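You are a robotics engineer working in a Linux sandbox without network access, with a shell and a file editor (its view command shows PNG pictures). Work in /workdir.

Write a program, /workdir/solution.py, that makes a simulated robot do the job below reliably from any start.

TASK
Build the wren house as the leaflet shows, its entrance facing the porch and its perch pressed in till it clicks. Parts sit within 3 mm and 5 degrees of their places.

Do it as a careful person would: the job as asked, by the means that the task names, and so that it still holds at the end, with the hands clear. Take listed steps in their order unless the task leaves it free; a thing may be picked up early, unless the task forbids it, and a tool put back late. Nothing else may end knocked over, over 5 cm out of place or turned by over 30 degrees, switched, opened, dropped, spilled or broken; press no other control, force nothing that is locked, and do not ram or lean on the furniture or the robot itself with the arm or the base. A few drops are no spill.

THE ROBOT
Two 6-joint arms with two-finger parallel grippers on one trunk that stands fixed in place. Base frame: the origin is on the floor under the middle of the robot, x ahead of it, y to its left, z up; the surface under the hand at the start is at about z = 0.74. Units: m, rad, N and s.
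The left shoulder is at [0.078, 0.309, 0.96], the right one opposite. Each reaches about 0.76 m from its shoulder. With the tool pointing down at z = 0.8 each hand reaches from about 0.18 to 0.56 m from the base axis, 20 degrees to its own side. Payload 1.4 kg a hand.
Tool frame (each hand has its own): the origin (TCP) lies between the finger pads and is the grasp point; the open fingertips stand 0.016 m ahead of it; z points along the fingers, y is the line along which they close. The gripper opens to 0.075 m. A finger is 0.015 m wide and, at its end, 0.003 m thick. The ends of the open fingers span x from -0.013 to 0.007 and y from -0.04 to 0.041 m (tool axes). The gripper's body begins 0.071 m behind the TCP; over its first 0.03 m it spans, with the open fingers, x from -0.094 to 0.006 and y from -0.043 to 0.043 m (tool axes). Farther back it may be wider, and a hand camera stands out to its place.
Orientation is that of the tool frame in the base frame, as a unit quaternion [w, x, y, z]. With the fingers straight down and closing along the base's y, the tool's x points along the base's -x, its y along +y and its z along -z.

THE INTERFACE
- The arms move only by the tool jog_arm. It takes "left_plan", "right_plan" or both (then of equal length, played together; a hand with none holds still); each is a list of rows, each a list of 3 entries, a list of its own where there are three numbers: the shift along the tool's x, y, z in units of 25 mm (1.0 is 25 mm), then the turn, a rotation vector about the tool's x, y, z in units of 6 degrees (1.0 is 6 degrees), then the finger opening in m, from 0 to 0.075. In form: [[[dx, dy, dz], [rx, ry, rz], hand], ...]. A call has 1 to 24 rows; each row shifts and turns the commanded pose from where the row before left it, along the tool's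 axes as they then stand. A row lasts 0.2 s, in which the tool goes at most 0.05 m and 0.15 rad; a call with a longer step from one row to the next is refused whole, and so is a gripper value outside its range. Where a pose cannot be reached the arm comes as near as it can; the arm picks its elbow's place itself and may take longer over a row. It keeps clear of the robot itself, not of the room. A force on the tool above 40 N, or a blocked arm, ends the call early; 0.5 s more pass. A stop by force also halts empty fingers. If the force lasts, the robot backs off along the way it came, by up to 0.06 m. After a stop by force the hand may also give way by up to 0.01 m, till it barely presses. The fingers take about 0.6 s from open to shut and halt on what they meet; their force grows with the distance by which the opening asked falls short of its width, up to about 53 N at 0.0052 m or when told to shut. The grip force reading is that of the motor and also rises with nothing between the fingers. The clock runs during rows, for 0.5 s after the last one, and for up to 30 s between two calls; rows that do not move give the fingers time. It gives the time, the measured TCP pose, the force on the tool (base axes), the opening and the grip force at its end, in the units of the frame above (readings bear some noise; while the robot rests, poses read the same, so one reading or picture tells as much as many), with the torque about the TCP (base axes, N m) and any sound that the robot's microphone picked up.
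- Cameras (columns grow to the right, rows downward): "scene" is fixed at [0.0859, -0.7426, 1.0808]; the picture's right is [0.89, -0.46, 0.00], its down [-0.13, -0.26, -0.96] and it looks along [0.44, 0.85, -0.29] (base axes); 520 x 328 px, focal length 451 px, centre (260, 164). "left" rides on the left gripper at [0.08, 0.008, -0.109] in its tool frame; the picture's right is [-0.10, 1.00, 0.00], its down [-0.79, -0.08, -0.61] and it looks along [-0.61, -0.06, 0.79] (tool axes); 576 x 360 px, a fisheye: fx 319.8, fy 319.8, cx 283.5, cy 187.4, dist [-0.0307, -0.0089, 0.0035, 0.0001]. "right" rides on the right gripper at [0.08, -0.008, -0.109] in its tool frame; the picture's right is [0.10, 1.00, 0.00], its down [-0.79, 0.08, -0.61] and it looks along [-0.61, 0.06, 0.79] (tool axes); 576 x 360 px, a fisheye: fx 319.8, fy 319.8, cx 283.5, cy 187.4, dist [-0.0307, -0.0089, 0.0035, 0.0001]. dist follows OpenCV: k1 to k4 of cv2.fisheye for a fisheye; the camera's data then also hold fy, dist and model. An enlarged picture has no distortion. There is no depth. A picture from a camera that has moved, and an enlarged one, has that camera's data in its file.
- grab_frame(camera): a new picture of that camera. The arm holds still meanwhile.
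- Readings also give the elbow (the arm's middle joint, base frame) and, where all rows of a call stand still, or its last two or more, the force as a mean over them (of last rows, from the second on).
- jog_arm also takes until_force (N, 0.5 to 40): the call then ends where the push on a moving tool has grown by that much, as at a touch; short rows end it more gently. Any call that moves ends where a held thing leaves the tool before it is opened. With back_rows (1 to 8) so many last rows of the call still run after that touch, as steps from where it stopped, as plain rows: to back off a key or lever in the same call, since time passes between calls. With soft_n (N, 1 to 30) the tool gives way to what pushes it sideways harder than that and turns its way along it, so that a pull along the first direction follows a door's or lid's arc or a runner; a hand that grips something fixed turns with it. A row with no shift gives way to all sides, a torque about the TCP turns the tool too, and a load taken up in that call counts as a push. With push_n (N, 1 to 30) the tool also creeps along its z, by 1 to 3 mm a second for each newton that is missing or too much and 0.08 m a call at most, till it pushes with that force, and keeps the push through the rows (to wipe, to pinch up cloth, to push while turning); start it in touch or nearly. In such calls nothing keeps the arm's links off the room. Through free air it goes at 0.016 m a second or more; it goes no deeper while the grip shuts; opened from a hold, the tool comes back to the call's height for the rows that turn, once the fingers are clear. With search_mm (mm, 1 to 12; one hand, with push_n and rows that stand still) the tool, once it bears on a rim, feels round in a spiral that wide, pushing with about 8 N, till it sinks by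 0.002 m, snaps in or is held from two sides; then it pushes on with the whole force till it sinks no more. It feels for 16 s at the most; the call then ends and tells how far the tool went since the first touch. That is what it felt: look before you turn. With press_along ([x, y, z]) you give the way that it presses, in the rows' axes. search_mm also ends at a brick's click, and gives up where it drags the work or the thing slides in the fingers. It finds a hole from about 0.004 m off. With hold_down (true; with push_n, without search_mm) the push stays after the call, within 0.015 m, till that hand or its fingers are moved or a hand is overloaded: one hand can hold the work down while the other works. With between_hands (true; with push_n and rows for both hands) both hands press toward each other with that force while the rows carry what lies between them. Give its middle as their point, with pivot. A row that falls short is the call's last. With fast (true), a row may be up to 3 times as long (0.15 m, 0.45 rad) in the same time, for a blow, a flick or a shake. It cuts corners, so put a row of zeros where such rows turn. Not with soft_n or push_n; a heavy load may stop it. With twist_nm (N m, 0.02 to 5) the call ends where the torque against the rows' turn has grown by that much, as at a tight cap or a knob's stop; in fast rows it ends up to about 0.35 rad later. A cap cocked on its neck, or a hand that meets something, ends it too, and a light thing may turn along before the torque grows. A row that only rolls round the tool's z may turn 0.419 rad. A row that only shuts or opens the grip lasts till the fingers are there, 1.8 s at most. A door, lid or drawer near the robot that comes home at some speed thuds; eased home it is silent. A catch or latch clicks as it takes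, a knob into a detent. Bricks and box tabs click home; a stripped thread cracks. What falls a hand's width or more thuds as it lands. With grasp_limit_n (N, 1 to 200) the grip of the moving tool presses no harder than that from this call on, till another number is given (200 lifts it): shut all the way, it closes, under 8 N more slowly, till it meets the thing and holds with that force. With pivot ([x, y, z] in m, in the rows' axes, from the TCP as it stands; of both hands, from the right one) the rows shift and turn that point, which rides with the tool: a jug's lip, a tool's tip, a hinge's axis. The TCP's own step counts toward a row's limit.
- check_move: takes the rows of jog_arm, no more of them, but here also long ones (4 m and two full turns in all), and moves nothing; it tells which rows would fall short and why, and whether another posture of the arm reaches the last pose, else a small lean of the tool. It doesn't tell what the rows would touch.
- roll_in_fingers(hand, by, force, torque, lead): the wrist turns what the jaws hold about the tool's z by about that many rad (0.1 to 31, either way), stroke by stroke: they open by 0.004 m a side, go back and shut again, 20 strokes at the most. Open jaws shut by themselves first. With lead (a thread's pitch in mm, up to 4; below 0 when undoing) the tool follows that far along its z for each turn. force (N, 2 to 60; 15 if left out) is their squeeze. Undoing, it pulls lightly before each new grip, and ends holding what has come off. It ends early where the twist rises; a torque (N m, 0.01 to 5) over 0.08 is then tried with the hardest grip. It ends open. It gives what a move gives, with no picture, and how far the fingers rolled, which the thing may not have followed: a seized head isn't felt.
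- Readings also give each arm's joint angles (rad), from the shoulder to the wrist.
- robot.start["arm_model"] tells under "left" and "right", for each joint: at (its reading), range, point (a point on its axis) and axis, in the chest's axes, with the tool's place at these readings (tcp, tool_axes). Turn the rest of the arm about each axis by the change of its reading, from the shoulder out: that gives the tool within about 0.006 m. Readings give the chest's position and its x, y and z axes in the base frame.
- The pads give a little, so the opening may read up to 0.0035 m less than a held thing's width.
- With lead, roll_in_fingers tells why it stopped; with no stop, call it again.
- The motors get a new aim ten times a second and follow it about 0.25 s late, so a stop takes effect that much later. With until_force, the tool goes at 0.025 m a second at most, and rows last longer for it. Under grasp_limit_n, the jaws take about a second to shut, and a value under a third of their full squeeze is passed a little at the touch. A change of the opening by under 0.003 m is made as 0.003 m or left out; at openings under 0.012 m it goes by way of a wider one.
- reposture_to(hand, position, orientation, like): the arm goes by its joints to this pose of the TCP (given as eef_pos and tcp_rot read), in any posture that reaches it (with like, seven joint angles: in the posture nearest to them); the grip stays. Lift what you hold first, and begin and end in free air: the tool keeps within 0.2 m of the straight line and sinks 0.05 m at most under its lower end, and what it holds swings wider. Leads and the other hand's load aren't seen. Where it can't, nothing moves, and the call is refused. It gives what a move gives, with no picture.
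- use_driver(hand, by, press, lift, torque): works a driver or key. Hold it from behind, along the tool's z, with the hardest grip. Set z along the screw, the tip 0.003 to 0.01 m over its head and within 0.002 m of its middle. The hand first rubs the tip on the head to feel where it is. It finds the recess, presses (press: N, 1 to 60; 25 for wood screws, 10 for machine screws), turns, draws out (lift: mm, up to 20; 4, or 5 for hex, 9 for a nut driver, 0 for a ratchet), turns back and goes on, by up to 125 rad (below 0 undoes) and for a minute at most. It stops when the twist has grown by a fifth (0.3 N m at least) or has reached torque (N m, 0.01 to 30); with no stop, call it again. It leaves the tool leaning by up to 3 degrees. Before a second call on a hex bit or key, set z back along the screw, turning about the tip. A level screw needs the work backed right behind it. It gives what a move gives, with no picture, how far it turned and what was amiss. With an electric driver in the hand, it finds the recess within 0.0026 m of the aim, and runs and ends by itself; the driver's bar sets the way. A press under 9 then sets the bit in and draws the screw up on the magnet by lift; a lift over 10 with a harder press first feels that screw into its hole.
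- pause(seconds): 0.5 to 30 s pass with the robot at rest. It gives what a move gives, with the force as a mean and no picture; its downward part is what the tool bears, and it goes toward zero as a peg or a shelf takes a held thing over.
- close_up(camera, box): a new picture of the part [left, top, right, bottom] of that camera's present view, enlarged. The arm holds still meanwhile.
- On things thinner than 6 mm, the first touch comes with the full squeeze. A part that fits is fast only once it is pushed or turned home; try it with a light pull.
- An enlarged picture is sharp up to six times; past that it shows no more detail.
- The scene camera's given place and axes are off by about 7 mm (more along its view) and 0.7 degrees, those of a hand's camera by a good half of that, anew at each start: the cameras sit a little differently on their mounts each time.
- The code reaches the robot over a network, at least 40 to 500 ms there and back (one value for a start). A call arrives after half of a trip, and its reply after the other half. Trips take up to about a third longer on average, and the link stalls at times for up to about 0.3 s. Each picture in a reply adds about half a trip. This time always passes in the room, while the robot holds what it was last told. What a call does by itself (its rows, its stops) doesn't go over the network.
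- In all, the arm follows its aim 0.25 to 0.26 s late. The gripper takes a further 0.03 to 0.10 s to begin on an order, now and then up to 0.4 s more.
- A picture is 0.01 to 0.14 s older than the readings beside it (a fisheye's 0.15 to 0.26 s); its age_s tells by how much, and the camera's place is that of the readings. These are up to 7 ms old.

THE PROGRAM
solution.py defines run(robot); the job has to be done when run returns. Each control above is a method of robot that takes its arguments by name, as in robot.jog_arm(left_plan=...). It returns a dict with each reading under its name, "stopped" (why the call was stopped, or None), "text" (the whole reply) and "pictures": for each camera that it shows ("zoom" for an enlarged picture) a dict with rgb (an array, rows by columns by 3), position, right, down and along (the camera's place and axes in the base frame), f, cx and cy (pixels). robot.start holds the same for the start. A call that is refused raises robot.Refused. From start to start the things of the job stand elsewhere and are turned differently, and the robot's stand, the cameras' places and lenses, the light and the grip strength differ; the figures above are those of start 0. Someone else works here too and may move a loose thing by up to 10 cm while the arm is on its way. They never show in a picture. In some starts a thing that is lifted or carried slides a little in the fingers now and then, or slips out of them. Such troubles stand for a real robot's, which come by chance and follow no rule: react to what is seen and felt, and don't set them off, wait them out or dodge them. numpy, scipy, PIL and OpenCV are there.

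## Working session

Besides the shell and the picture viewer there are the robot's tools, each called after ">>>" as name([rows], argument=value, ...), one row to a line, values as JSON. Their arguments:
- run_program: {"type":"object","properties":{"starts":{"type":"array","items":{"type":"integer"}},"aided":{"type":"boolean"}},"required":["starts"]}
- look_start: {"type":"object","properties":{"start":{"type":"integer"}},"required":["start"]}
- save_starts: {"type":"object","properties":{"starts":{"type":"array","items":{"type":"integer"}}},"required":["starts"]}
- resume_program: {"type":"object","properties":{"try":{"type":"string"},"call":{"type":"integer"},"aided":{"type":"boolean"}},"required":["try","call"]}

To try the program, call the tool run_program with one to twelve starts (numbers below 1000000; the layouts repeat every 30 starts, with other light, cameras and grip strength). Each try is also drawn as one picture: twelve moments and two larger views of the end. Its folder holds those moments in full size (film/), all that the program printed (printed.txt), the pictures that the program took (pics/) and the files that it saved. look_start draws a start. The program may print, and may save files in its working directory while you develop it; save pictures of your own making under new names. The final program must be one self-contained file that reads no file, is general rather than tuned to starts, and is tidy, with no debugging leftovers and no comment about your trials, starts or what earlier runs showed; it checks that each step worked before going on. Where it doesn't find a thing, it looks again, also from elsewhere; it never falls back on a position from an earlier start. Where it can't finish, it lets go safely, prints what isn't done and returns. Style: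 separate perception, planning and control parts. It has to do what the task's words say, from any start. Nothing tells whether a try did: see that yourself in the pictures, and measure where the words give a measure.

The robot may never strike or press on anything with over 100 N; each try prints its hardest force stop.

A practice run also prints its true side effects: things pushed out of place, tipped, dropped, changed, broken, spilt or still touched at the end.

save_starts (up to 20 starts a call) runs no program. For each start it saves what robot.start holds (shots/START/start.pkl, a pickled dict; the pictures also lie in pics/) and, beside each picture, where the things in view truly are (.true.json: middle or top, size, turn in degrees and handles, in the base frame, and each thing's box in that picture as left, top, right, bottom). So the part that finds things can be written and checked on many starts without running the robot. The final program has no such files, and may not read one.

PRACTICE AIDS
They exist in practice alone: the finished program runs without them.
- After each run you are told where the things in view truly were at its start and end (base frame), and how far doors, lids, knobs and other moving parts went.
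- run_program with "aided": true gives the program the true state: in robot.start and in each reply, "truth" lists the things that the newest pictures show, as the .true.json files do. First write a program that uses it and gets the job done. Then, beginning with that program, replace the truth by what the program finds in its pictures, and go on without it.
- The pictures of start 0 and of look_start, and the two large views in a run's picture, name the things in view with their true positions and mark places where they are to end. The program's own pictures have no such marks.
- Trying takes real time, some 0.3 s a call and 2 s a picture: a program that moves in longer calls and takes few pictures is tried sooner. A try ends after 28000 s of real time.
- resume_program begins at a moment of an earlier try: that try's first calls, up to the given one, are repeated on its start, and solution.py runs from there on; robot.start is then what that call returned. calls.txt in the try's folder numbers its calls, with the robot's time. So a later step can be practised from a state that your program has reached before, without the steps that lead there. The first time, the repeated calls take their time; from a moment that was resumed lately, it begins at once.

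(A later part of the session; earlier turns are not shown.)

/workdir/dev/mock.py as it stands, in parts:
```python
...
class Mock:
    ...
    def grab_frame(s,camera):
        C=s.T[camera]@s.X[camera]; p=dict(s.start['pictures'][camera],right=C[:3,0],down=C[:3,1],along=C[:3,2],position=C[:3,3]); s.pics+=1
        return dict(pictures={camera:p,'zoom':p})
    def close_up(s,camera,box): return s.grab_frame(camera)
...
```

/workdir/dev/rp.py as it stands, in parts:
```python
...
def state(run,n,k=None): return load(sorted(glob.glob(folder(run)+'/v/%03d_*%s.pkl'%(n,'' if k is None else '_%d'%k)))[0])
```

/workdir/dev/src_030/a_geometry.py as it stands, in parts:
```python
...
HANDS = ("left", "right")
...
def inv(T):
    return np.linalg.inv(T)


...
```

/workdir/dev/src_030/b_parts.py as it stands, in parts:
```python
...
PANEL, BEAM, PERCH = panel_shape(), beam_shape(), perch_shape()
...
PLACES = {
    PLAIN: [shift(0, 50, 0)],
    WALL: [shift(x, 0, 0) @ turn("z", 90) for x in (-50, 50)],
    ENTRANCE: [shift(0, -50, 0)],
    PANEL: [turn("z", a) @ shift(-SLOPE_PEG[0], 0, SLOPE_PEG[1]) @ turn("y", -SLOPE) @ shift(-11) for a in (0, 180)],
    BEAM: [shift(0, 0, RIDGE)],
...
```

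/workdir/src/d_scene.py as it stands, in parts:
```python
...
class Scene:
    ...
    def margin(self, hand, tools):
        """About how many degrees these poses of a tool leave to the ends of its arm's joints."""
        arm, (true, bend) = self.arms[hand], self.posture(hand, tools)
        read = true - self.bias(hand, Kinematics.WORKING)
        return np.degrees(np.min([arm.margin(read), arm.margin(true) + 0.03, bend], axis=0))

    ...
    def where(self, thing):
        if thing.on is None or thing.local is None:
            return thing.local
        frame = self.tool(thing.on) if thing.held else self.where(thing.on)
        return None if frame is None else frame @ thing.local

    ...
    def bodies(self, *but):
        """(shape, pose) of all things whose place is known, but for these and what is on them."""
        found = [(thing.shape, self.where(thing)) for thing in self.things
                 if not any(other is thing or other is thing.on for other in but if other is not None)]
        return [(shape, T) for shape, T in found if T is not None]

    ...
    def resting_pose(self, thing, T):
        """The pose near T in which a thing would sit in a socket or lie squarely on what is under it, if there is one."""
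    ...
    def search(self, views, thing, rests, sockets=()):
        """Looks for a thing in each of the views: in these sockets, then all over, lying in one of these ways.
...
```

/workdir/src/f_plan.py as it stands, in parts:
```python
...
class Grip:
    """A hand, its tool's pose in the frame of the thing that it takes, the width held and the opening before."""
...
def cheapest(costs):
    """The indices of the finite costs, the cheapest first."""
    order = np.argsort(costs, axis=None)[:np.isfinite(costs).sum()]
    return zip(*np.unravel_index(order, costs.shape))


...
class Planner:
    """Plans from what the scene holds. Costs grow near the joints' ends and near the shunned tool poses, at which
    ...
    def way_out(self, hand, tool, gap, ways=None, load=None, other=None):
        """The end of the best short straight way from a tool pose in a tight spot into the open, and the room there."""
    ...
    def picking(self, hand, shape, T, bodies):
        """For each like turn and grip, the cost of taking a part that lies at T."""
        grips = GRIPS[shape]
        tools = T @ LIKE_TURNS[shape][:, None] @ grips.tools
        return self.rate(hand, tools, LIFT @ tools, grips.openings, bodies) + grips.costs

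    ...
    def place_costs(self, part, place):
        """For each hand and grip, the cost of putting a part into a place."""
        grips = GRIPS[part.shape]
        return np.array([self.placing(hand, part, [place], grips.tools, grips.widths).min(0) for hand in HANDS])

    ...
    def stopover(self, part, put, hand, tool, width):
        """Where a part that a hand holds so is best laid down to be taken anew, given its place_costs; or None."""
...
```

```bash
cd /workdir; python dev/s.py 032; for s in 203 233; do echo; awk '/DELIVER perch/{f=1} f' runs/032_start$s/log.txt | sed 's/  */ /g' | cut -c1-170 | tail -75; done
```

```text
032_start203  pla(0.5,0.1) wal(0.4,0.2) wal(0.3,0.2) ent(0.1,0.2) roo(0.7,0.1) roo(1.2,0.2) rid(0.9,0.2) laydown <snap> per(0.9,2.0) | 416.4 #295 WITHDRAW
032_start233  pla(0.4,0.1) walx3(0.5,0.3) wal(0.8,0.2) ent(0.3,0.1) roo(0.7,0.2) roo(1.9,0.3) rid(0.6,0.2) laydown laydown laydown laydown laydown <snap> per(0.8,1.7) | 504.4 #373 WITHDRAW

 r p[ 330.7 -184.6 798. ] lag[-0.2 -3. 1.2 0.6 -0.2 0.1] F[ 0.4 0.5 -0.9] gap 24.6 
 v079r sight perch ok 1.00/135 [-0.2 -0.7 1.2 0.1 -0.1 -0.2] s0
 337.4 #246 FETCH perch
 337.4 #246 TAKE perch grip[-21.8 0. 12.2 175.4 -0. 40.5]
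 r p[ 244.7 -410.7 1005.1] lag[ 0.2 -0.8 -0.1 0.8 -0.1 -0. ] F[1.3 0.4 0.2] gap 24.6 
 l p[ 244.3 407. 1002.7] lag[ 0.6 0.4 0.1 -0. -0. 0.1] F[0.3 0.1 0.1] gap 26.1 
 l p[410.4 -87. 915.3] lag[109.2 -97.5 -34.2 2.7 -2.1 -28.1] F[-2.1 2.8 -0.1] gap 26.1 
 l p[ 324.6 -183.5 837.8] lag[-1.5 -0.6 -2.3 -0.5 -0.7 -0.1] F[-0.9 2.7 0.9] gap 26.1 
 v080l sight perch ok 1.00/134 [ 0.7 -0.7 1.6 -0.2 0.7 0.1] s2
 l p[ 326.6 -184.6 774.7] lag[-0.4 0.3 -0.4 -0. 0. -0.1] F[-0.4 -0.4 1.2] gap 26.1 
 v081l sight perch ok 1.00/145 [-0. -0.3 0.6 -0. 0.2 0.1] s0
 l p[ 326.8 -183.7 770.5] lag[ 0.2 -0.6 -0.6 -0.2 0.5 -0.2] F[-3.2 1.6 4.5] gap 26.1 
 l p[ 327. -184.3 770.6] lag[ 0.2 0.6 -0. -0.1 0.1 0. ] F[-2.5 2.3 4.1] gap 10.5 
 353.4 #255 WITHDRAW left
 l p[ 328.1 -183.8 829.4] lag[-1.4 -0.7 5.3 0.3 -0.2 0.3] F[ 0. 0.1 -1.2] gap 10.5 
 355.3 #256 DELIVER perch
 l p[513. 56.7 850.4] lag[ -21.5 -130.7 15.6 -33.3 -2.3 115.3] F[-2.4 2.7 -0.3] gap 10.5 
 l p[400.4 109.1 803. ] lag[-2.4 0.2 2.7 -0.3 0.1 -0.1] F[0.2 0.3 1. ] gap 10.5 
 v082l sight floor ok 0.80/140 [-1.5 -0.4 -1.1 -0.4 0.1 0.2] s10
 v083l sight floor ok 0.76/38 [-0.1 -0.5 0. -0. 0. -0. ] s1
 v083l sight perch ok 0.97/84 [-1.7 -0.1 -0.3 -0. 0.7 -0.1] s1
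 370.0 #260 WATCH right perch
 r p[ 244.4 -411.2 1006.1] lag[ 0.6 -0.1 -0.2 -0. 0.2 -0. ] F[-0.3 0.3 -0.1] gap 75.0 
 r p[392.3 71.3 950.4] lag[ 3. 0.2 -2.7 -0.2 -0.2 -0.4] F[-3.3 -2.5 0.1] gap 75.0 
 v084r sight floor ok 0.68/342 [-1.7 -1.1 0.7 -0.2 0.1 -0.3] s7
 v085r sight floor ok 0.87/118 [-0. 0.1 -0. -0. -0. -0. ] s1
 v085r sight perch ok 0.93/43 [-0.2 -0.2 0.9 -0. -0.7 0. ] s1
 v086l sight floor ok 0.79/135 [ 0.5 0.3 -0. -0. 0.1 -0.2] s6
 v087l sight floor ok 0.76/37 [-0.1 -0.2 0. -0. 0. 0.1] s1
 v087l sight perch ok 0.98/85 [ 0. 0. -0.2 0. -0.2 -0. ] s0
 l p[391.8 97.2 805.3] lag[ 0.7 0.7 0.6 0.3 0.2 -0.2] F[ 1. -0.5 -0.7] gap 10.5 
 377.9 #267 PRESS 
 v088r sight floor ok 0.67/319 [-0.1 -0. 0.1 0. -0. -0.1] s1
 v089r sight floor ok 0.87/112 [ 0.1 0. -0. -0. -0. -0. ] s1
 v090l sight floor ok 0.69/111 [-0.2 -0.1 0.4 0.1 0. -0. ] s2
 r p[390.5 72.6 948.5] lag[ 0.2 -0.5 1.3 0.2 0.2 0.3] F[-1.5 -1.3 -0.6] gap 0.0 
 r p[320.9 -75.4 800.7] lag[-13.7 -1.9 -4.2 3.4 -3.4 6.1] F[ 1. -0.5 1.2] gap 0.0 
 r p[307.2 -68.1 802.3] lag[ 0.9 -5.2 -0.1 0.4 0.1 0.8] F[ 0. -1.2 1.5] gap 0.0 
 v092r sight floor ok 0.87/303 [ 1.3 -0.5 -2.7 0.3 -0.1 0.2] s13
 r p[319.7 -45.1 804.4] lag[ 1.5 -0.3 1. -0. 0.2 -0.3] F[-0.7 -0.2 2.5] gap 0.0 
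 r p[320.9 -44.2 803.3] lag[ 0.8 -2.1 0.2 -0. 0.2 -0. ] F[-0.2 -0.5 1.7] gap 0.0 
 v093l sight floor ok 0.78/123 [-0. 0.1 -0. 0. -0. -0.4] s2
 l p[391.8 96.1 805. ] lag[-0.6 0.4 0.3 -0.1 -0.3 -0.1] F[-2. 0.9 0.1] gap 10.5 
 l p[392. 96.4 805.3] lag[-0.8 0.2 -0.1 0. -0.1 -0.2] F[ 0.9 -0.7 -0.2] gap 10.5 
 l p[389.9 93. 806.3] lag[ 0.5 -0.2 -0.5 0.2 -0.4 0.2] F[ 2.6 -0.3 -0.2] gap 10.5 
 395.2 #282 PUSH perch 
 l p[389.5 92.1 806.3] lag[ 0.9 -0.1 0.5 0.1 0.1 0.2] F[ 1.9 0.8 -0.9] gap 10.5 
 r p[322. -43.8 803. ] lag[-0.9 0.6 0.5 0.3 -0.1 0.2] F[-1.7 -2.2 0.3] gap 0.0 
 l p[389.7 89.3 806. ] lag[ 2.5 -1.2 2.5 -0.5 1.1 -0.3] F[-2.6 1.3 -0.5] gap 10.5 
 l p[388. 89.7 806.6] lag[ 3.5 -0.2 1.4 0. 0.9 -0.1] F[ 1.9 -0.4 -2.7] gap 10.5 
 l p[385.7 88.4 807.5] lag[ 2.7 0.8 -0.2 -0.5 0.6 -0.3] F[ 4.2 7. -1.4] gap 10.5 
 r p[326.6 -42.1 804.2] lag[-2.1 3.3 1. -0.6 -0.6 -0.5] F[-5.7 -7.2 0.7] gap 0.0 
 l p[387.4 89.6 806.2] lag[-2.4 -0.1 0.5 -0.2 -0.8 0.1] F[ 1.5 1.6 -1. ] gap 10.5 
 r p[326.1 -42. 803.6] lag[ 0.2 -0.6 0.3 0.5 0.3 0.6] F[-0.8 -2.2 0.8] gap 0.0 
 v095l sight floor ok 0.83/113 [-0. -2.6 -0.1 -0. 0. 1.3] s2
 v096l sight floor ok 0.85/28 [-0.2 -0.2 0. 0. -0. -0. ] s1
 => depth 8.3 of 9 offsets [-0.7 0.8 0.4]
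 409.6 #289 PUSH perch 
 l p[383.8 86.7 806.7] lag[ 4.3 1.4 0.8 -0.3 1. -0.4] F[ 6.7 14.8 1.1] gap 10.5 heard: snap
 r p[330.5 -40.8 804.2] lag[-2.9 3.4 1.1 -0. -1. -0.5] F[-10.4 -15. -0.9] gap 0.0 heard: snap
 l p[386.2 87.3 805.6] lag[-2.3 -1. 0.8 -0.1 -0.4 0. ] F[-0.7 5.4 2.8] gap 10.5 
 r p[328. -41.3 802.8] lag[ 1.3 -2.6 0.1 0.6 -0.1 0.5] F[-2.2 -3.2 -1.8] gap 0.0 
 v097l sight floor ok 0.86/120 [-0.1 1.3 -0.3 -0. -0. 0.6] s2
 v098l sight floor ok 0.94/31 [-0. -0.1 0. 0. -0. -0. ] s0
 413.4 #293 RELEASE perch
 l p[383.8 85.9 805.9] lag[2.4 1.3 0.4 0.1 0.4 0.2] F[0.2 1.6 0.6] gap 24.6 
 => placed perch [ 0.7 0.9 -0.1 -1. -2. -1.5]
 414.6 #294 FINISH 
 414.6 #294 WITHDRAW left
 l p[376. 116.3 848.4] lag[ 2.7 -1.1 -0.8 0.1 1. -0.1] F[ 0.5 -0.4 -0.9] gap 24.6 
 416.4 #295 WITHDRAW right
 r p[310.8 -56.6 832.1] lag[-3.5 5.2 1.3 -1.1 -0.8 -0.7] F[ 0.2 0.4 -0.4] gap 0.0 
 l p[ 248.2 412.9 1003.2] lag[-3.1 2.7 1.8 0.5 -0.4 0.2] F[-1. -0.5 -0.6] gap 24.6 
 r p[ 245.5 -413.5 1003.4] lag[-0.6 -3.5 1.5 0.3 -0.3 0.1] F[ 1.1 -0.5 0.4] gap 0.0 
errors {'left': array([ 0.4, -0.1, 0.1, 0.6, -1.4, 4.6, 0. , 0.1, 0.1, 0.6, 0.7, 0. ]), 'right': array([-0. , 0.6, -0.5, 3.3, 1.9, 0.4, 0. , 0. , 0. , 0.7, 1.1, 0. ])} cp

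 l p[ 422.1 -113.4 866.2] lag[ 106.3 -103.4 1.1 6. -3.6 -25.1] F[ 2.2 -2.7 -0.1] gap 26.1 
 l p[ 323.6 -217.4 820.4] lag[-2.2 0.7 -0.9 -0.3 -0.2 0. ] F[ 1. -1.5 0.7] gap 26.1 
 v104l sight perch ok 1.00/134 [ 1.2 -2.3 2. -0.4 0.4 -0. ] s5
 l p[ 326.6 -220.3 775. ] lag[ 0.5 2.8 -0.5 -0.6 0. -0.3] F[-0.1 0.4 1.2] gap 26.1 
 v105l sight perch ok 0.97/140 [-1.9 -1.5 0.4 -0.1 0.4 -0.2] s13
 l p[ 327.3 -219.2 771.1] lag[ 2.2 1.3 -0.5 0.1 0.9 -0.3] F[-0.1 3.5 2.9] gap 26.1 
 l p[ 326.4 -219.4 770.8] lag[ 1.1 1.8 -0.7 -0.3 0.4 -0.1] F[-1.5 2.9 2. ] gap 26.1 
 l p[ 326.3 -219.4 770.8] lag[ 1.1 1.9 -0.9 -0.4 0.1 -0.2] F[-0.8 -1.5 5.3] gap 26.1 
 l p[ 326.9 -218.7 770.6] lag[ 1.5 1.1 -0.3 -0.4 0.5 -0.2] F[ 0.1 -1.6 4. ] gap 26.1 
 l p[ 326.9 -218.9 770.8] lag[ 1.6 1.3 -0.5 0. 0.3 -0.2] F[ 0. -0.9 5.8] gap 26.1 
 l p[ 326.3 -219.2 770. ] lag[-0.9 0.3 0.4 -0.2 -0.2 0.1] F[ 0.3 -0.8 4.8] gap 10.8 
 440.0 #330 WITHDRAW left
 l p[ 326. -219.4 771.3] lag[-1.4 0.1 2.4 -0. -0.1 0.1] F[ 0.2 -1.7 1.7] gap 10.8 
 441.1 #331 DELIVER perch
 l p[508.2 105.6 840.8] lag[ -55.5 -103.9 -6.6 -13.1 4.9 133.5] F[ 2.9 -0.1 0.1] gap 10.8 
 l p[396.6 110.6 799.6] lag[-4.4 3.1 3.8 -2.8 0.2 -1.1] F[ 1. -0.6 -2.1] gap 10.8 
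 v106l sight floor ok 0.94/144 [-1. -0.7 -0. -0.1 0.1 0.1] s2
 v107l sight floor ok 0.98/49 [-0.4 -0.4 0. -0.1 0.1 -0. ] s5
 v107l sight perch ok 0.98/89 [ 0. 0.2 -0.6 0. -0.3 0.1] s0
 453.9 #335 WATCH right perch
 r p[ 242. -409.7 1004.6] lag[ 0.3 0.3 0. -0. -0.1 -0.1] F[ 0.7 -0.3 0.2] gap 75.0 
 r p[386.8 69.8 945.7] lag[ 0.4 -2.2 -2.3 -0.2 0.2 -0.4] F[-3.4 -1.7 -0.8] gap 75.0 
 v108r sight floor ok 0.64/304 [-0.4 -1. 0.1 -0. -0.1 -0.2] s8
 v109r sight floor ok 0.93/100 [-0.3 0.6 -0.2 0.1 -0. -0.1] s5
 r p[294.9 12.6 993.4] lag[ 0.8 2.5 -1.7 0.2 -0. 0.3] F[1.7 1.1 1.1] gap 75.0 
 v110r sight floor ok 0.75/362 [ 1.4 -0.6 0.4 -0.1 -0.2 0. ] s2
 v111r sight floor ok 0.78/164 [ 0. 0. 0.1 -0. -0. 0.1] s1
 r p[340.4 -57.8 971.2] lag[ 1.6 0.1 0.4 -0.1 -0.1 0.3] F[-0.7 -1.9 -0.7] gap 75.0 
 v112r sight floor ok 0.70/497 [ 0. -0.3 0.9 -0.1 -0. -0. ] s3
 v113r sight floor ok 0.67/284 [ 0.2 0.1 0. 0. -0. -0. ] s2
 v114l sight floor ok 0.92/146 [ 0.3 -0. -0.1 -0. 0. 0. ] s2
 v115l sight floor ok 1.00/51 [ 0.1 -0.2 -0. -0. 0. -0. ] s3
 v115l sight perch ok 0.97/89 [-0. 0. -0.1 -0. -0. 0. ] s0
 l p[391.2 98.7 807.2] lag[ 0.4 -1.6 0.2 0.1 -0.1 0. ] F[ 0.9 -0.1 -0.3] gap 10.8 
 469.5 #348 PRESS 
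 v116l sight floor ok 0.93/154 [ 0.1 0.5 0. -0. 0. -0.1] s3
 r p[340.5 -57.9 970.9] lag[-0.1 -0.2 -0.3 0.1 -0.1 -0.3] F[ 0.7 0.6 -0.1] gap 0.0 
 r p[311.1 -67.9 805.5] lag[-0.9 0.2 -0.6 0.1 -0.2 -0.2] F[ 0.8 -0.9 1.8] gap 0.0 
 v118r sight floor ok 0.85/293 [ 0.1 -1.1 -2.5 0.3 0.1 0.1] s15
 r p[320.2 -46.7 805.1] lag[ 1.1 0.5 -0.2 -0.4 0.4 -0. ] F[-0.9 -1.6 1.3] gap 0.0 
 r p[322.2 -45.3 803.2] lag[-0.6 -1.4 -0.1 0.2 -0. 0.8] F[-1.3 -2.1 0.2] gap 0.0 
 v119l sight floor ok 0.83/136 [-0.4 -0.6 0. -0. 0. -0.1] s1
 l p[389.8 98.5 805.8] lag[-0.8 -0.3 0.4 -0.1 -0. -0.2] F[0.2 0.1 0. ] gap 10.8 
 l p[388.7 97.7 806. ] lag[ 0.6 0.2 0.5 -0. 0. 0.2] F[-0.2 0.2 -1.1] gap 10.8 
 l p[387.5 96.5 805.9] lag[-0.6 0.6 -0.1 -0. 0.1 0. ] F[ 1.8 0.7 -1.1] gap 10.8 
 482.5 #360 PUSH perch 
 l p[386.5 95.2 806.1] lag[ 1.6 0.1 0.4 0.2 -0.1 -0.2] F[ 0.7 1.9 -0.2] gap 10.8 
 r p[322. -44.8 803.2] lag[ 0.2 0.1 0.2 -0.1 -0. 0.1] F[-1.4 -2.3 -0.9] gap 0.0 
 l p[388.1 92.3 806.1] lag[ 2.5 -2.3 2.4 -0.2 0.6 -0.3] F[-0.6 0.3 -1.4] gap 10.8 
 l p[385. 92.9 806.7] lag[ 4.2 0. 1.1 -0.3 0.6 -0.5] F[ 2.3 0.1 -1.7] gap 10.8 
 l p[381.6 91.6 806.6] lag[ 3. 2.1 0.3 -0.1 0.7 -0.4] F[ 3. 5.3 -2.1] gap 10.8 
 r p[327. -43.4 804.1] lag[-2.9 3.4 0.6 -0.4 -0.7 -0.7] F[-3.3 -5.8 0.5] gap 0.0 
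 l p[382.5 92.5 805.6] lag[-1.6 0.1 0.4 0.2 -0.7 -0.1] F[ 0.4 1.6 -0.3] gap 10.8 
 r p[326.6 -43.6 803.6] lag[ 0. -0.6 0.1 0.2 0. 0.2] F[-1.2 -2.2 1.5] gap 0.0 
 v121l sight floor ok 0.91/134 [ 2.3 -1.7 0.1 -0. 0.1 2. ] s3
 v122l sight floor ok 0.89/31 [-0.1 -0.3 0. 0. -0. -0. ] s1
 => depth 8.4 of 9 offsets [-0.6 0.8 -0. ]
 497.2 #367 PUSH perch 
 l p[378.8 88.8 806.1] lag[ 4.6 1.1 2. -0.3 0.5 -0.6] F[ 7.5 15.7 -0.3] gap 10.8 heard: snap
 r p[330.3 -42.2 804.6] lag[-2.2 3.3 0.9 0.1 -0.5 -0.5] F[-10.5 -15.3 -0.2] gap 0.0 heard: snap
 l p[380.9 89.6 805. ] lag[-2.3 -0.8 0.7 0.2 -0.8 -0.1] F[0.8 9.8 6.4] gap 10.8 
 r p[327.8 -43.3 803.1] lag[ 1.1 -2.9 -0.3 0.8 0.2 0.5] F[-2.1 -5. 0.8] gap 0.0 
 v123l sight floor ok 0.94/147 [-0.7 2.8 -0.5 -0.1 -0. 0.4] s4
 v124l sight floor ok 0.86/30 [-0.1 -0.2 0. 0. -0. -0. ] s0
 501.3 #371 RELEASE perch
 l p[379.3 86.9 805.8] lag[ 2.6 0.3 1.3 -0.2 0.3 -0.1] F[0.7 2.6 1.4] gap 24.6 
 => placed perch [ 0.2 0.8 -0.6 -0.7 -1.7 -1. ]
 502.7 #372 FINISH 
 502.7 #372 WITHDRAW left
 l p[370.3 110. 837.4] lag[ 2.9 1.3 -0.1 -0.2 1. -0.4] F[ 0.4 0.1 -0.6] gap 24.6 
 504.4 #373 WITHDRAW right
 r p[309.9 -59.2 831.4] lag[-2. 2.7 1.6 -1. -0.7 -0.7] F[ 0.9 -0.2 -1.4] gap 0.0 
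 l p[ 246.7 411.4 1006. ] lag[-1.6 1.2 -1. 0.3 0.1 0.1] F[-1.2 -1. -1.9] gap 24.6 
 r p[ 246.3 -410.3 1006. ] lag[-1.4 -0.2 -1.1 -0.1 0.1 -0.2] F[0. 0. 0.1] gap 0.0 
errors {'left': array([ 0.4, 0.2, -0.2, 0.6, -1.5, 4.3, 0. , 0. , 0.1, 0.6, 1.1, 0. ]), 'right': array([-0.1, 0.5, -0.6, 3.5, 2. , 0.2, 0. , 0. , 0. , 0.6, 1. , 0. ])} cp
```

```bash
cd /workdir; cat > solution.py <<'EOF'
def run(robot):
    s=robot.start
    print({k:v for k,v in s.items() if k in('time','stopped') or k.endswith(('_pos','_rot','_force','_gap','_torque'))})
    robot.grab_frame(camera='scene')
    robot.close_up(camera='scene',box=[130,70,330,250])
    robot.grab_frame(camera='right')
    robot.grab_frame(camera='left')
EOF
```

```text
(no output)
```

>>> resume_program(try="031_start203", call=325)

```text
start 203: the program ran to its end; ended at 439 s after 4 calls; force stops 0; side effects: wren back is still touched; wren perch is still touched; picture: runs/033_start203/film.png
truly, at the start (base frame, m): wren house floor middle [0.42, 0.072, 0.749], turned -14.0 degrees; plain gable middle [0.551, 0.352, 0.828], turned -93.0 degrees; entrance gable middle [0.481, 0.356, 0.828], turned -93.0 degrees; wren house wall middle [0.406, 0.36, 0.803], turned -93.0 degrees; roof panel middle [0.47, -0.127, 0.759], turned 48.0 degrees; wren house wall middle [0.336, 0.363, 0.803], turned -93.0 degrees; roof panel middle [0.523, -0.327, 0.759], turned -12.0 degrees; ridge beam middle [0.339, -0.189, 0.758], turned 1.0 degrees; perch middle [0.393, -0.249, 0.755], turned -138.0 degrees; slotted wall board middle [0.441, 0.358, 0.752], turned -93.0 degrees; roof parts board middle [0.44, -0.222, 0.751], turned -89.0 degrees
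truly, at the end (base frame, m): wren house floor middle [0.368, 0.039, 0.749], turned 158.0 degrees; plain gable middle [0.344, -0.021, 0.821], turned 158.0 degrees; entrance gable middle [0.378, 0.071, 0.823], turned 157.0 degrees; roof panel middle [0.313, 0.045, 0.868], turned 161.0 degrees; roof panel middle [0.408, 0.007, 0.87], turned -17.0 degrees; ridge beam middle [0.36, 0.026, 0.894], turned -18.0 degrees; roof parts board middle [0.44, -0.222, 0.751], turned -89.0 degrees; slotted wall board middle [0.441, 0.358, 0.752], turned -93.0 degrees; wren house leaflet middle [0.726, 0.181, 0.873], turned -87.0 degrees
{'stopped': None, 'time': 439.0, 'left_eef_pos': [0.3813, 0.079, 0.7987], 'left_tcp_rot': [-0.086, -0.387, 0.854, -0.338], 'left_force': [16.7, 32.1, 0.9], 'left_torque': [0.21, -0.12, 0.41], 'left_finger_gap': 0.0105, 'left_gripper_force': 56.1, 'right_eef_pos': [0.3398, -0.0386, 0.812], 'right_tcp_rot': [-0.068, 0.233, 0.833, 0.498], 'right_force': [-16.1, -32.8, 0.7], 'right_torque': [-0.33, 0.18, 0.08], 'right_finger_gap': 0.0, 'right_gripper_force': 37.3}
```

```bash
cd /workdir/runs/033_start203; ls pics; python - <<'EOF'
import cv2,numpy as np,glob
fs=sorted(glob.glob('pics/*.png'))[-3:]
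ims=[cv2.imread(f) for f in fs]; print(fs,[i.shape for i in ims])
ims=[cv2.resize(i,None,fx=560/i.shape[0],fy=560/i.shape[0]) for i in ims[:2]]
cv2.imwrite('/tmp/m.png',np.hstack(ims))
EOF
```

```text
366_scene.json
366_scene.png
367_zoom.json
367_zoom.png
368_right.json
368_right.png
369_left.json
369_left.png
['pics/367_zoom.png', 'pics/368_right.png', 'pics/369_left.png'] [(328, 520, 3), (360, 576, 3), (360, 576, 3)]
```

View /tmp/m.png

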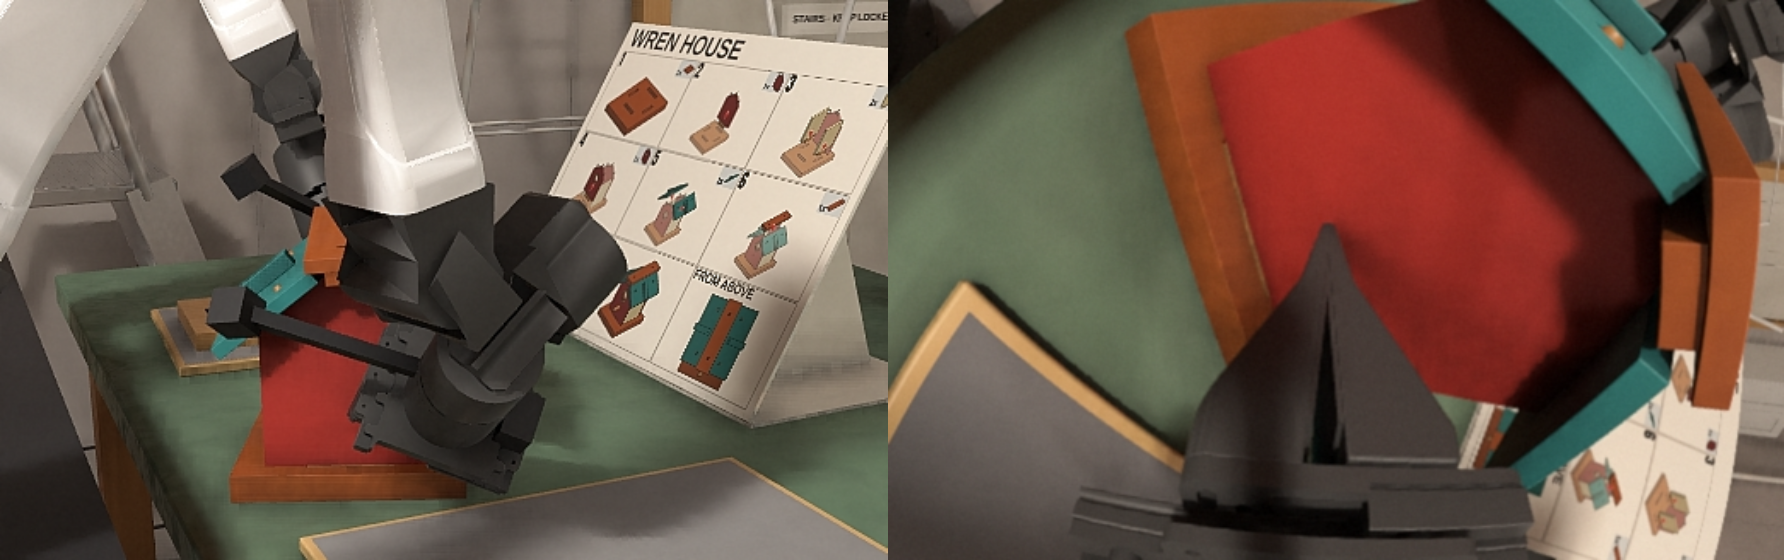

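```bash
cd /workdir; cat > dev/press.py <<'EOF'
import sys,glob,re,numpy as np
def vec(s): return np.array([float(x) for x in s.replace('[',' ').replace(']',' ').split()])
for d in sorted(sum((glob.glob('/workdir/runs/'+a+'*/log.txt') for a in sys.argv[1:]),[])):
    L=open(d).read().split('\n'); idx=[i for i,l in enumerate(L) if ' PRESS' in l]
    if not idx: continue
    out=[]; rot=0; on=False; F=0
    for l in L[idx[0]:]:
        if ' PUSH' in l: out.append('|'); on=True
        if not on: continue
        m=re.search(r'v\d+(\w) sight (\w+) (ok|FAIL) [\d.]+/(\d+) ?(\[.*\])?',l)
        if m and m[2]=='floor': out.append('F' if m[3]=='FAIL' else ('%.1f'%vec(m[5])[5] if abs(vec(m[5])[5])>0.3 else ''))
        if m and m[2]=='perch' and m[3]=='ok': out.append('p')
        if 'depth' in l: out.append('d'+l.split()[2])
        if 'heard: snap' in l and l.strip()[0]=='l': out.append('snap%.0f'%np.linalg.norm(vec(re.search(r'F(\[.*?\])',l)[1])))
        if 'placed' in l: out.append(str(vec(l[l.index('['):])[[4,5]]))
    print(d.split('/')[3],' '.join(o for o in out if o))
EOF
python dev/press.py 026 027 028 029 030 032
```

```text
030_start124 | -0.4 d7.8 | snap17 [ 0.1 -0.5]
030_start126 | p d7.9 | snap17 0.7 p [-0.7  0.5]
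030_start127 | -0.9 p d7.7 | snap18 0.4 p [-1.1  0.8]
030_start129 | p d1.8 0.7 -0.7 p | 1.6 p d7.0 | snap15 F [-1.5 -1.3]
030_start130 | -0.7 d8.4 | snap16 0.4 [-1.7  0.9]
030_start132 | -1.6 d8.7 | snap17 [-0.6  1.6]
030_start139 | -0.4 d8.1 | snap19 [0.  0.7]
030_start145 | F d6.0 | snap16 F [-0.9 -0.6]
030_start147 | -0.5 d7.6 | snap15 0.6 [-0.4  0.7]
030_start153 | 2.3 d7.7 | snap19 -0.8 [-0.7 -1.8]
030_start182 | d8.2 | snap19 [0.1 0.6]
032_start203 | 1.3 d8.3 | snap16 0.6 [-2.  -1.5]
032_start233 | 2.0 d8.4 | snap17 0.4 [-1.7 -1. ]
```

```bash
cd /workdir; awk '/FETCH perch/{f=1} /WATCH right perch/{f=0} f' runs/032_start233/log.txt | sed 's/  */ /g' | cut -c1-150 | head -120
```

```text
 330.1 #231 FETCH perch
 330.1 #231 TAKE perch grip[-17. 0. 11.6 0. 180. 0. ]
 l p[ 245. 409.2 1004.9] lag[-0.2 -1.2 0.2 0. 0.4 0.1] F[-0.5 0. 0.1] gap 74.4 
 r p[351.1 16. 941.3] lag[-0.8 -0.2 -1.4 -0.3 -0.2 0.1] F[-0.7 -0.3 -0.8] gap 26.1 
 r p[ 378.9 -261.9 801.3] lag[ 0.6 -1.8 -2.3 0.5 0.2 0.2] F[-0.5 0.6 1. ] gap 26.1 
 v079r sight perch ok 0.99/135 [ 0.6 -3.1 0.2 -0.2 -0.1 1. ] s7
 r p[ 378.1 -262.4 772.2] lag[ 1.2 0.1 -0.6 0.1 -0. -0.1] F[-0.6 0.3 0.5] gap 26.1 
 v080r sight perch ok 0.99/133 [ 0.4 0.2 0.1 0. -0. 0.1] s1
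 r p[ 378.2 -262.1 767.3] lag[ 1.2 -0. -0.7 0.1 0.3 -0.1] F[-1.7 -0.9 4.7] gap 25.8 
 r p[ 377.6 -261.4 767.3] lag[-0.1 0.9 0.1 -0.3 0. 0.2] F[-1.6 -0.2 3.6] gap 10.8 
 342.6 #239 WITHDRAW right
 r p[ 378.9 -261.1 786.7] lag[-1.1 -0.4 0.6 0.1 -0.3 -0. ] F[ 1. 0.1 -1.9] gap 10.8 
 343.9 #240 DELIVER perch
 343.9 #240 LAY_DOWN perch 
 v081r sight perch ok 0.96/81 [-0.4 0.1 0.1 0. 0.4 -0. ] s0
 r p[ 330.8 -220. 789.8] lag[-0.6 -1.3 -0.8 0.1 0.1 -0.3] F[ 2.6 0.2 -0.6] gap 10.8 
 v082r sight tray ok 0.96/209 [-0.3 0. 0.5 -0.1 0.1 -0.1] s2
 v082r sight floor ok 0.98/253 [-0.4 0.6 -0.3 0.1 -0.1 0.1] s5
 r p[ 329.6 -217.3 772.7] lag[ 0.2 1.3 0.3 -0.6 -0. 0.3] F[-0.4 0.2 -0.2] gap 10.8 
 r p[ 328.5 -218.9 767.3] lag[ 1.4 -0.3 -1.8 -0.1 -0.2 0.2] F[ 0.1 -0.4 8.4] gap 10.8 
 349.8 #245 RELEASE perch
 r p[ 329. -216.5 767.2] lag[-0.6 2.5 0.1 -0.4 0.3 0.2] F[-1.1 0.2 7.9] gap 24.6 
 350.8 #246 WITHDRAW right
 r p[ 327.4 -218.2 796.3] lag[ 1.6 -1.5 3. 0.4 0.2 -0.3] F[-0.3 0.3 -0.7] gap 24.6 
 v083r sight perch ok 0.99/134 [-1. -0.7 1. 0.1 0. -0. ] s0
 352.3 #248 FETCH perch
 352.3 #248 TAKE perch grip[-17. 0. 11.6 0. 180. 0. ]
 r p[ 327.7 -218.2 796.3] lag[ 0.3 -0. 0.1 -0. -0. 0.1] F[ 0.7 0.1 -1.2] gap 24.6 
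 r p[ 330.5 -218.6 799.5] lag[-0.6 0.6 0.1 -0.1 -0.2 -0.1] F[-0.1 -0.2 -1.7] gap 24.6 
 r p[ 330.6 -218.6 799.7] lag[-0.1 0. -0.1 -0. -0. 0. ] F[-0.3 0.1 -0.8] gap 24.6 
 v084r sight perch ok 1.00/135 [-0.1 -0.2 0.3 0.1 0.3 -0.1] s1
 r p[ 329.5 -219.6 772.7] lag[ 0.3 -0.3 0.4 0.2 0.1 -0. ] F[-0.2 -0.5 1.4] gap 24.6 
 v085r sight perch ok 0.99/133 [-0.5 0.2 -0.3 0.2 0.2 -0. ] s1
 r p[ 329.4 -220. 768. ] lag[ 0.4 -0.8 -0.1 0.1 -0.2 0. ] F[-1.5 -0.3 3.5] gap 24.6 
 r p[ 328.9 -221. 768. ] lag[ 0.5 -0.9 0.1 0.3 0.1 -0.2] F[0.7 0.1 4.2] gap 10.8 
 360.0 #256 WITHDRAW right
 r p[ 328.5 -221.3 787.3] lag[ 0.4 -0.3 0.7 0. -0.2 -0. ] F[-0.1 -0.2 -1.2] gap 10.8 
 361.2 #257 DELIVER perch
 361.2 #257 LAY_DOWN perch 
 v086r sight perch ok 0.96/81 [-0.6 0.1 -0.1 0. -0.2 0.2] s0
 r p[ 329.6 -219. 788.2] lag[ 1. -0.9 0.6 -0.1 0.2 0.1] F[-1.4 -0.3 -0.2] gap 10.8 
 v087r sight tray ok 0.96/208 [-0.1 -0.2 -0.1 -0.1 0.1 -0. ] s0
 v087r sight floor ok 0.98/249 [ 0. 0.2 -0.1 0. -0.1 0. ] s3
 r p[ 330.8 -218. 773.9] lag[-0.2 0. -1.1 0. 0.1 0.1] F[-0.4 -0.2 0.7] gap 10.8 
 r p[ 330.7 -217.6 767.4] lag[-0.1 0.4 -2.1 0.1 0.1 -0. ] F[ 3.5 0.5 11.4] gap 10.8 
 366.4 #262 RELEASE perch
 r p[ 330.7 -214.4 767.6] lag[-0.1 3.2 -0.2 -0.8 0.1 0.1] F[-0.1 0.5 8.9] gap 24.6 
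 367.4 #263 WITHDRAW right
 r p[ 330.4 -215.8 796.5] lag[ 0.2 -1. 3.1 0.4 -0. -0.2] F[ 0.7 -0.4 -1. ] gap 24.6 
 v088r sight perch ok 0.99/134 [ 0.6 0.3 1.4 0.1 0.1 -0. ] s0
 368.9 #265 FETCH perch
 368.9 #265 TAKE perch grip[-17. 0. 11.6 0. 180. 0. ]
 r p[ 330.4 -215.8 796.7] lag[ 0.5 -0.1 0. -0. -0. -0. ] F[ 0.8 0.3 -1.1] gap 24.6 
 r p[ 331.8 -218.6 801. ] lag[-0.4 -0.9 -1. 0.6 -0.3 -0.1] F[ 0.8 0.9 -1.1] gap 24.6 
 r p[ 331.8 -218.6 801. ] lag[ 0. 0. 0. -0. -0. -0.] F[ 1.5 0.6 -0.3] gap 24.6 
 v089r sight perch ok 0.99/135 [-0.3 0.2 0.3 0.2 0.2 0. ] s1
 r p[ 331.1 -218.4 773.5] lag[ 0.1 -0.8 -0.2 0.1 -0. 0.2] F[-0.6 0.1 1.2] gap 24.6 
 v090r sight perch ok 0.98/132 [-0.4 0.3 -0.2 0.2 0.3 -0. ] s1
 r p[ 330.4 -217.7 768. ] lag[ 0.7 -0.2 0.3 -0. 0.2 -0.2] F[-1.4 -0.5 2.5] gap 24.6 
 r p[ 330.2 -217.4 767.9] lag[ 0.1 0.3 0.1 -0.1 0. 0. ] F[-0.2 -0.6 2.4] gap 10.8 
 376.7 #273 WITHDRAW right
 r p[ 330.7 -217.3 788.2] lag[-0.6 -0. -0.3 -0. -0.2 0. ] F[-0.2 -0.2 -1.7] gap 10.8 
 377.9 #274 DELIVER perch
 377.9 #274 LAY_DOWN perch 
 v091r sight perch ok 0.98/82 [-0.7 0.1 -0.4 0. 0.3 -0.1] s0
 r p[ 330.4 -218.2 788.7] lag[ 0.2 -0.2 -0.2 0.2 -0.2 -0.2] F[ 1.2 0.3 -0.8] gap 10.8 
 v092r sight tray ok 0.96/209 [ 0.2 0.2 0.2 0. -0. -0. ] s0
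 v092r sight floor ok 0.98/253 [-0. 0.1 0. 0. -0. 0. ] s2
 r p[ 329.2 -217.6 771.8] lag[ 1.4 0.4 0.7 -0.2 0.1 0.3] F[ 0.4 -0.6 -0.2] gap 10.8 
 r p[ 330.9 -218.1 767.7] lag[-0.2 -0.1 -2.7 0. 0. 0.2] F[-0.1 -0.2 7.6] gap 10.8 
 382.9 #279 RELEASE perch
 r p[ 331.3 -215.6 767.5] lag[-0.4 2.5 0.2 -0.8 -0. 0. ] F[-0.4 0.8 7.3] gap 24.6 
 383.9 #280 WITHDRAW right
 r p[ 332.6 -217.6 797.8] lag[-1.3 -1.6 1.7 0.7 -0.3 -0.1] F[-0.1 0.2 -0.8] gap 24.6 
 v093r sight perch ok 0.99/134 [ 1.6 -1.7 1.5 0.1 0.3 -0.5] s1
 385.4 #282 FETCH perch
 385.4 #282 TAKE perch grip[-17. 0. 11.6 0. 180. 0. ]
 r p[ 332.6 -217.6 797.9] lag[ 0.3 -0.1 0. 0. 0. 0. ] F[ 0.4 -0. -1.3] gap 24.6 
 r p[ 331.3 -219.3 799.7] lag[ 1.1 0.1 0.4 0.2 0. -0.2] F[-0.5 0.1 0.2] gap 24.6 
 r p[ 331.5 -219.3 799.8] lag[-0.2 -0. -0. -0. -0.1 -0.1] F[-0.6 -0.2 -0.4] gap 24.6 
 v094r sight perch ok 1.00/135 [-0.4 0.1 0. 0.2 0.3 0. ] s1
 r p[ 332.3 -221. 773.5] lag[-0.1 -1.6 -0.2 0.1 -0.2 0.3] F[-1.1 -0.2 1.1] gap 24.6 
 v095r sight perch ok 0.98/132 [-0.3 0.2 -0.1 0.2 0.2 -0. ] s1
 r p[ 331.5 -219.8 768.2] lag[ 0.7 -0.5 0.1 -0. 0.1 0.2] F[-1.3 -0.7 0.6] gap 24.6 
 r p[ 331.6 -219.7 768.4] lag[-0.1 0.1 -0.2 0.2 0.3 -0.2] F[-1.6 -0.5 1.9] gap 10.8 
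 393.1 #290 WITHDRAW right
 r p[ 332. -219.1 788. ] lag[-0.5 0.5 0.3 -0. -0.2 -0.2] F[-0.5 -0.1 -0.9] gap 10.8 
 394.4 #291 DELIVER perch
 394.4 #291 LAY_DOWN perch 
 v096r sight perch ok 0.94/78 [-0.2 0.2 -0.8 0. 1.9 0.2] s1
 r p[ 330.7 -218.3 789.5] lag[-0.6 -0.4 -0.6 -0.2 -0.2 0.2] F[ 0.9 0. -0.6] gap 10.8 
 v097r sight tray ok 0.97/211 [0. 0.1 0.2 0. 0. 0. ] s0
 v097r sight floor ok 0.98/267 [ 0. -0. -0.2 0. -0. 0. ] s2
 r p[ 330.2 -217.6 774. ] lag[-0.1 0.4 -1. -0.1 -0.1 -0. ] F[0.6 0.2 0.4] gap 10.8 
 r p[ 329.3 -218.2 767.2] lag[ 0.8 -0.3 -1.8 0.1 0.3 -0. ] F[-1.6 0.4 12.6] gap 10.8 
 399.8 #296 RELEASE perch
 r p[ 329.2 -213.9 766.8] lag[ 0.1 4.3 0.4 -1.4 0. 0.5] F[ 0.9 1.7 15.2] gap 24.6 
 400.8 #297 WITHDRAW right
 r p[ 329.5 -218.1 794.7] lag[-0.2 -3.6 4. 1.2 -0.3 -0. ] F[ 0.8 -0.4 -1. ] gap 24.6 
 v098r sight perch ok 1.00/136 [-0.3 0.2 1.1 0.2 0. -0.2] s0
 402.2 #299 FETCH perch
 402.2 #299 TAKE perch grip[-17. 0. 11.6 0. 180. 0. ]
 r p[ 329.7 -218.1 795. ] lag[-0. -0. 0. -0. -0. 0.] F[ 0.5 0.2 -0.9] gap 24.6 
 r p[ 330.8 -218.1 799.5] lag[-0.1 -0.3 0.2 0.5 -0.4 0. ] F[0.7 0. 0.8] gap 24.6 
 r p[ 330.9 -218.1 799.5] lag[-0.1 0. 0. 0. 0. -0. ] F[ 0.1 0.1 -0.2] gap 24.6 
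 v099r sight perch ok 1.00/135 [-0.5 0. 0.2 0.2 0.3 0. ] s0
 r p[ 330.7 -218.8 773.2] lag[-0.3 -1. -0.2 0.1 0. 0.1] F[-1. -0.6 0.8] gap 24.6 
 v100r sight perch ok 0.99/133 [-0.2 -0.1 -0.2 0.2 0.3 -0. ] s0
 r p[ 329.2 -218.9 768.1] lag[ 1.3 -1.1 -0.1 0.4 0.4 0.1] F[-0.8 -1.2 2. ] gap 24.6 
 r p[ 330.1 -218.1 768.1] lag[ 0.3 -0.4 -0.2 0.1 -0. -0.2] F[-1.1 0.1 -0.1] gap 24.6 
 r p[ 330.4 -217.5 768.4] lag[-0.3 0.6 -0.3 -0.3 -0.4 -0.2] F[ 1.1 0.3 -0.3] gap 10.8 
 411.1 #308 WITHDRAW right
 r p[ 331. -217.3 788.1] lag[-0.6 0.2 0.3 -0.1 -0.4 -0. ] F[-0.8 -0.2 -1.4] gap 10.8 
 412.3 #309 DELIVER perch
 412.3 #309 LAY_DOWN perch 
 v101r sight perch ok 0.94/81 [ 0. 0.1 0.3 0. -0.2 -0.1] s0
 r p[ 332.4 -217.7 790.8] lag[-1.4 0.3 -2. -0.1 0.1 0.2] F[-0.6 -0.8 0.1] gap 10.8 
 v102r sight tray ok 0.96/208 [ 0.7 -0.4 -0.2 -0.1 -0.1 -0.1] s1
 v102r sight floor ok 0.99/284 [-0.2 -0.1 -0.3 0. -0. -0. ] s3
 r p[ 329.2 -218.1 771.9] lag[ 1.7 -0. 0.9 0.2 -0.1 -0.2] F[ 1. -0.8 0.6] gap 10.8 
```

```bash
cd /workdir/dev; cat rp.py; cat dbg.py | head -30; cat > /tmp/t.py <<'EOF'
from rp import *
from f_plan import *
for n in (84,81):
    sc,views,thing,D=state('032_start233',n); pl=Planner(sc); part=sc.parts[-1]; place=PLACES[PERCH][0]
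    put=pl.place_costs(part,place); print('put',put.round(1))
    if n==84:
        take=np.array([pl.picking(h,PERCH,sc.where(part),sc.bodies(part)) for h in HANDS]); c=take+put[:,None]
        for a,t,i in list(cheapest(c))[:6]:
            g=Grip(HANDS[a],PERCH,t,i); T=sc.where(part)@g.tool; print(a,t,i,c[a,t,i],sc.margin(g.hand,T),pl.way_out(g.hand,T,g.opening)[1])
        print(np.isfinite(c).sum(), sc.where(part))
    else:
        T=pl.stopover(part,put,'right',inv(part.local),0.0108); print(T)
        take=np.array([pl.picking(h,PERCH,sc.resting_pose(part,T),sc.bodies(part)) for h in HANDS]); c=take+put[:,None]
        for a,t,i in list(cheapest(c))[:6]:
            g=Grip(HANDS[a],PERCH,t,i); U=T@g.tool; print(a,t,i,c[a,t,i],sc.margin(g.hand,U))
EOF
PYTHONPATH=. python /tmp/t.py
```

```text
"""Replays saved views and scene states."""
from dbg import *
import json,os
from h_job import *
def folder(run): return glob.glob('/workdir/runs/'+run+'*')[0]
def picture(d,n):
    f=[f for f in sorted(glob.glob(d+'/pics/*.png'),key=lambda f:int(os.path.basename(f).split('_')[0])) if not os.path.basename(f).startswith('000')][n-1]
    p=json.load(open(f[:-4]+'.json')); p['rgb']=cv2.imread(f)[...,::-1].copy(); return p
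def restore(d,st):
    start=pickle.load(open(d+'/start.pkl','rb'))
    sc=Scene({h:Kinematics(start,h) for h in HANDS},st['mounts'],{h:View(start['pictures'][h],(0,0),h,None,0.075) for h in HANDS}); sc.errors,sc.covariance,sc.q,sc.gap=st['errors'],st['cov'],st['q'],st['gap']
    for t,(on,local,missing) in zip(sc.things,st['things']): t.on=sc.things[on] if isinstance(on,int) else on; t.local=local; t.missing=missing
    return sc
def load(f):
    d=os.path.dirname(os.path.dirname(f)); D=pickle.load(open(f,'rb')); sc=restore(d,D['state']); start=pickle.load(open(d+'/start.pkl','rb')); views=[]
    for v in D['views']:
        pic=picture(d,v['n']); cast=v.get('cast')
        if cast is None: cast=colour_cast([start['pictures'][v['hand']],pic])
        views.append(View(pic,cast,v['hand'],v['q'],v.get('gap',sc.gap[v['hand']])))
    return sc,views,sc.things[D['thing']],D
def state(run,n,k=None): return load(sorted(glob.glob(folder(run)+'/v/%03d_*%s.pkl'%(n,'' if k is None else '_%d'%k)))[0])
import sys; sys.path.insert(0,'/workdir/src'); sys.path.insert(0,'/workdir/dev')
import cv2,numpy as np,pickle,glob,time,snaps
from a_geometry import *
np.set_printoptions(precision=2,suppress=True,linewidth=200)
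def draw(view,fits,scale=1.0):
    im=cv2.resize(np.clip(view.rgb,0,255).astype(np.uint8),None,fx=scale,fy=scale,interpolation=cv2.INTER_CUBIC)
    for f in fits:
        if f is None: continue
        for o in f.outlines:
            if o.view is not view: continue
            miss,w,_=o.match(f.pose,0)
            px=view.project(apply(o.to_camera@f.pose,o.points))
            for p,m,ww,c in zip(px,miss,w,o.crease):
                ok=abs(m)<1.3 and ww>0.03
                if c and not ok: continue
                cv2.circle(im,tuple(np.round(((p+0.5)*scale-0.5)*16).astype(int)),12,(0,255,0) if ok else (255,0,255),-1,cv2.LINE_AA,4)
    return im
def mmdeg(x): return np.r_[x[:3]*1e3,np.degrees(x[3:])]Traceback (most recent call last):
  File "/tmp/t.py", line 1, in <module>
    from rp import *
  File "/workdir/dev/rp.py", line 2, in <module>
    from dbg import *
  File "/workdir/dev/dbg.py", line 2, in <module>
    import cv2,numpy as np,pickle,glob,time,snaps
ModuleNotFoundError: No module named 'cv2'
```

```bash
cd /workdir/dev; echo $PYTHONPATH; cp /tmp/t.py t.py; python t.py
```

```text
put [[0.1 0.1 0.1 0.1 0.1 inf inf inf inf inf inf inf inf inf inf inf inf inf inf inf inf inf inf inf inf inf inf inf inf]
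 [inf inf inf inf inf inf inf inf inf inf inf inf inf inf inf inf inf inf inf inf inf inf inf inf inf inf inf inf inf]]
0 [[ 1.    0.    0.    0.35]
 [-0.    1.   -0.   -0.22]
 [-0.    0.    1.    0.76]
 [ 0.    0.    0.    1.  ]]
put [[0.1 0.1 0.1 0.1 0.1 inf inf inf inf inf inf inf inf inf inf inf inf inf inf inf inf inf inf inf inf inf inf inf inf]
 [inf inf inf inf inf inf inf inf inf inf inf inf inf inf inf inf inf inf inf inf inf inf inf inf inf inf inf inf inf]]
[[ 1.    0.    0.    0.35]
 [ 0.    1.    0.   -0.22]
 [ 0.    0.    1.    0.76]
 [ 0.    0.    0.    1.  ]]
0 0 0 2.0165122854123485 4.170921743431818
```

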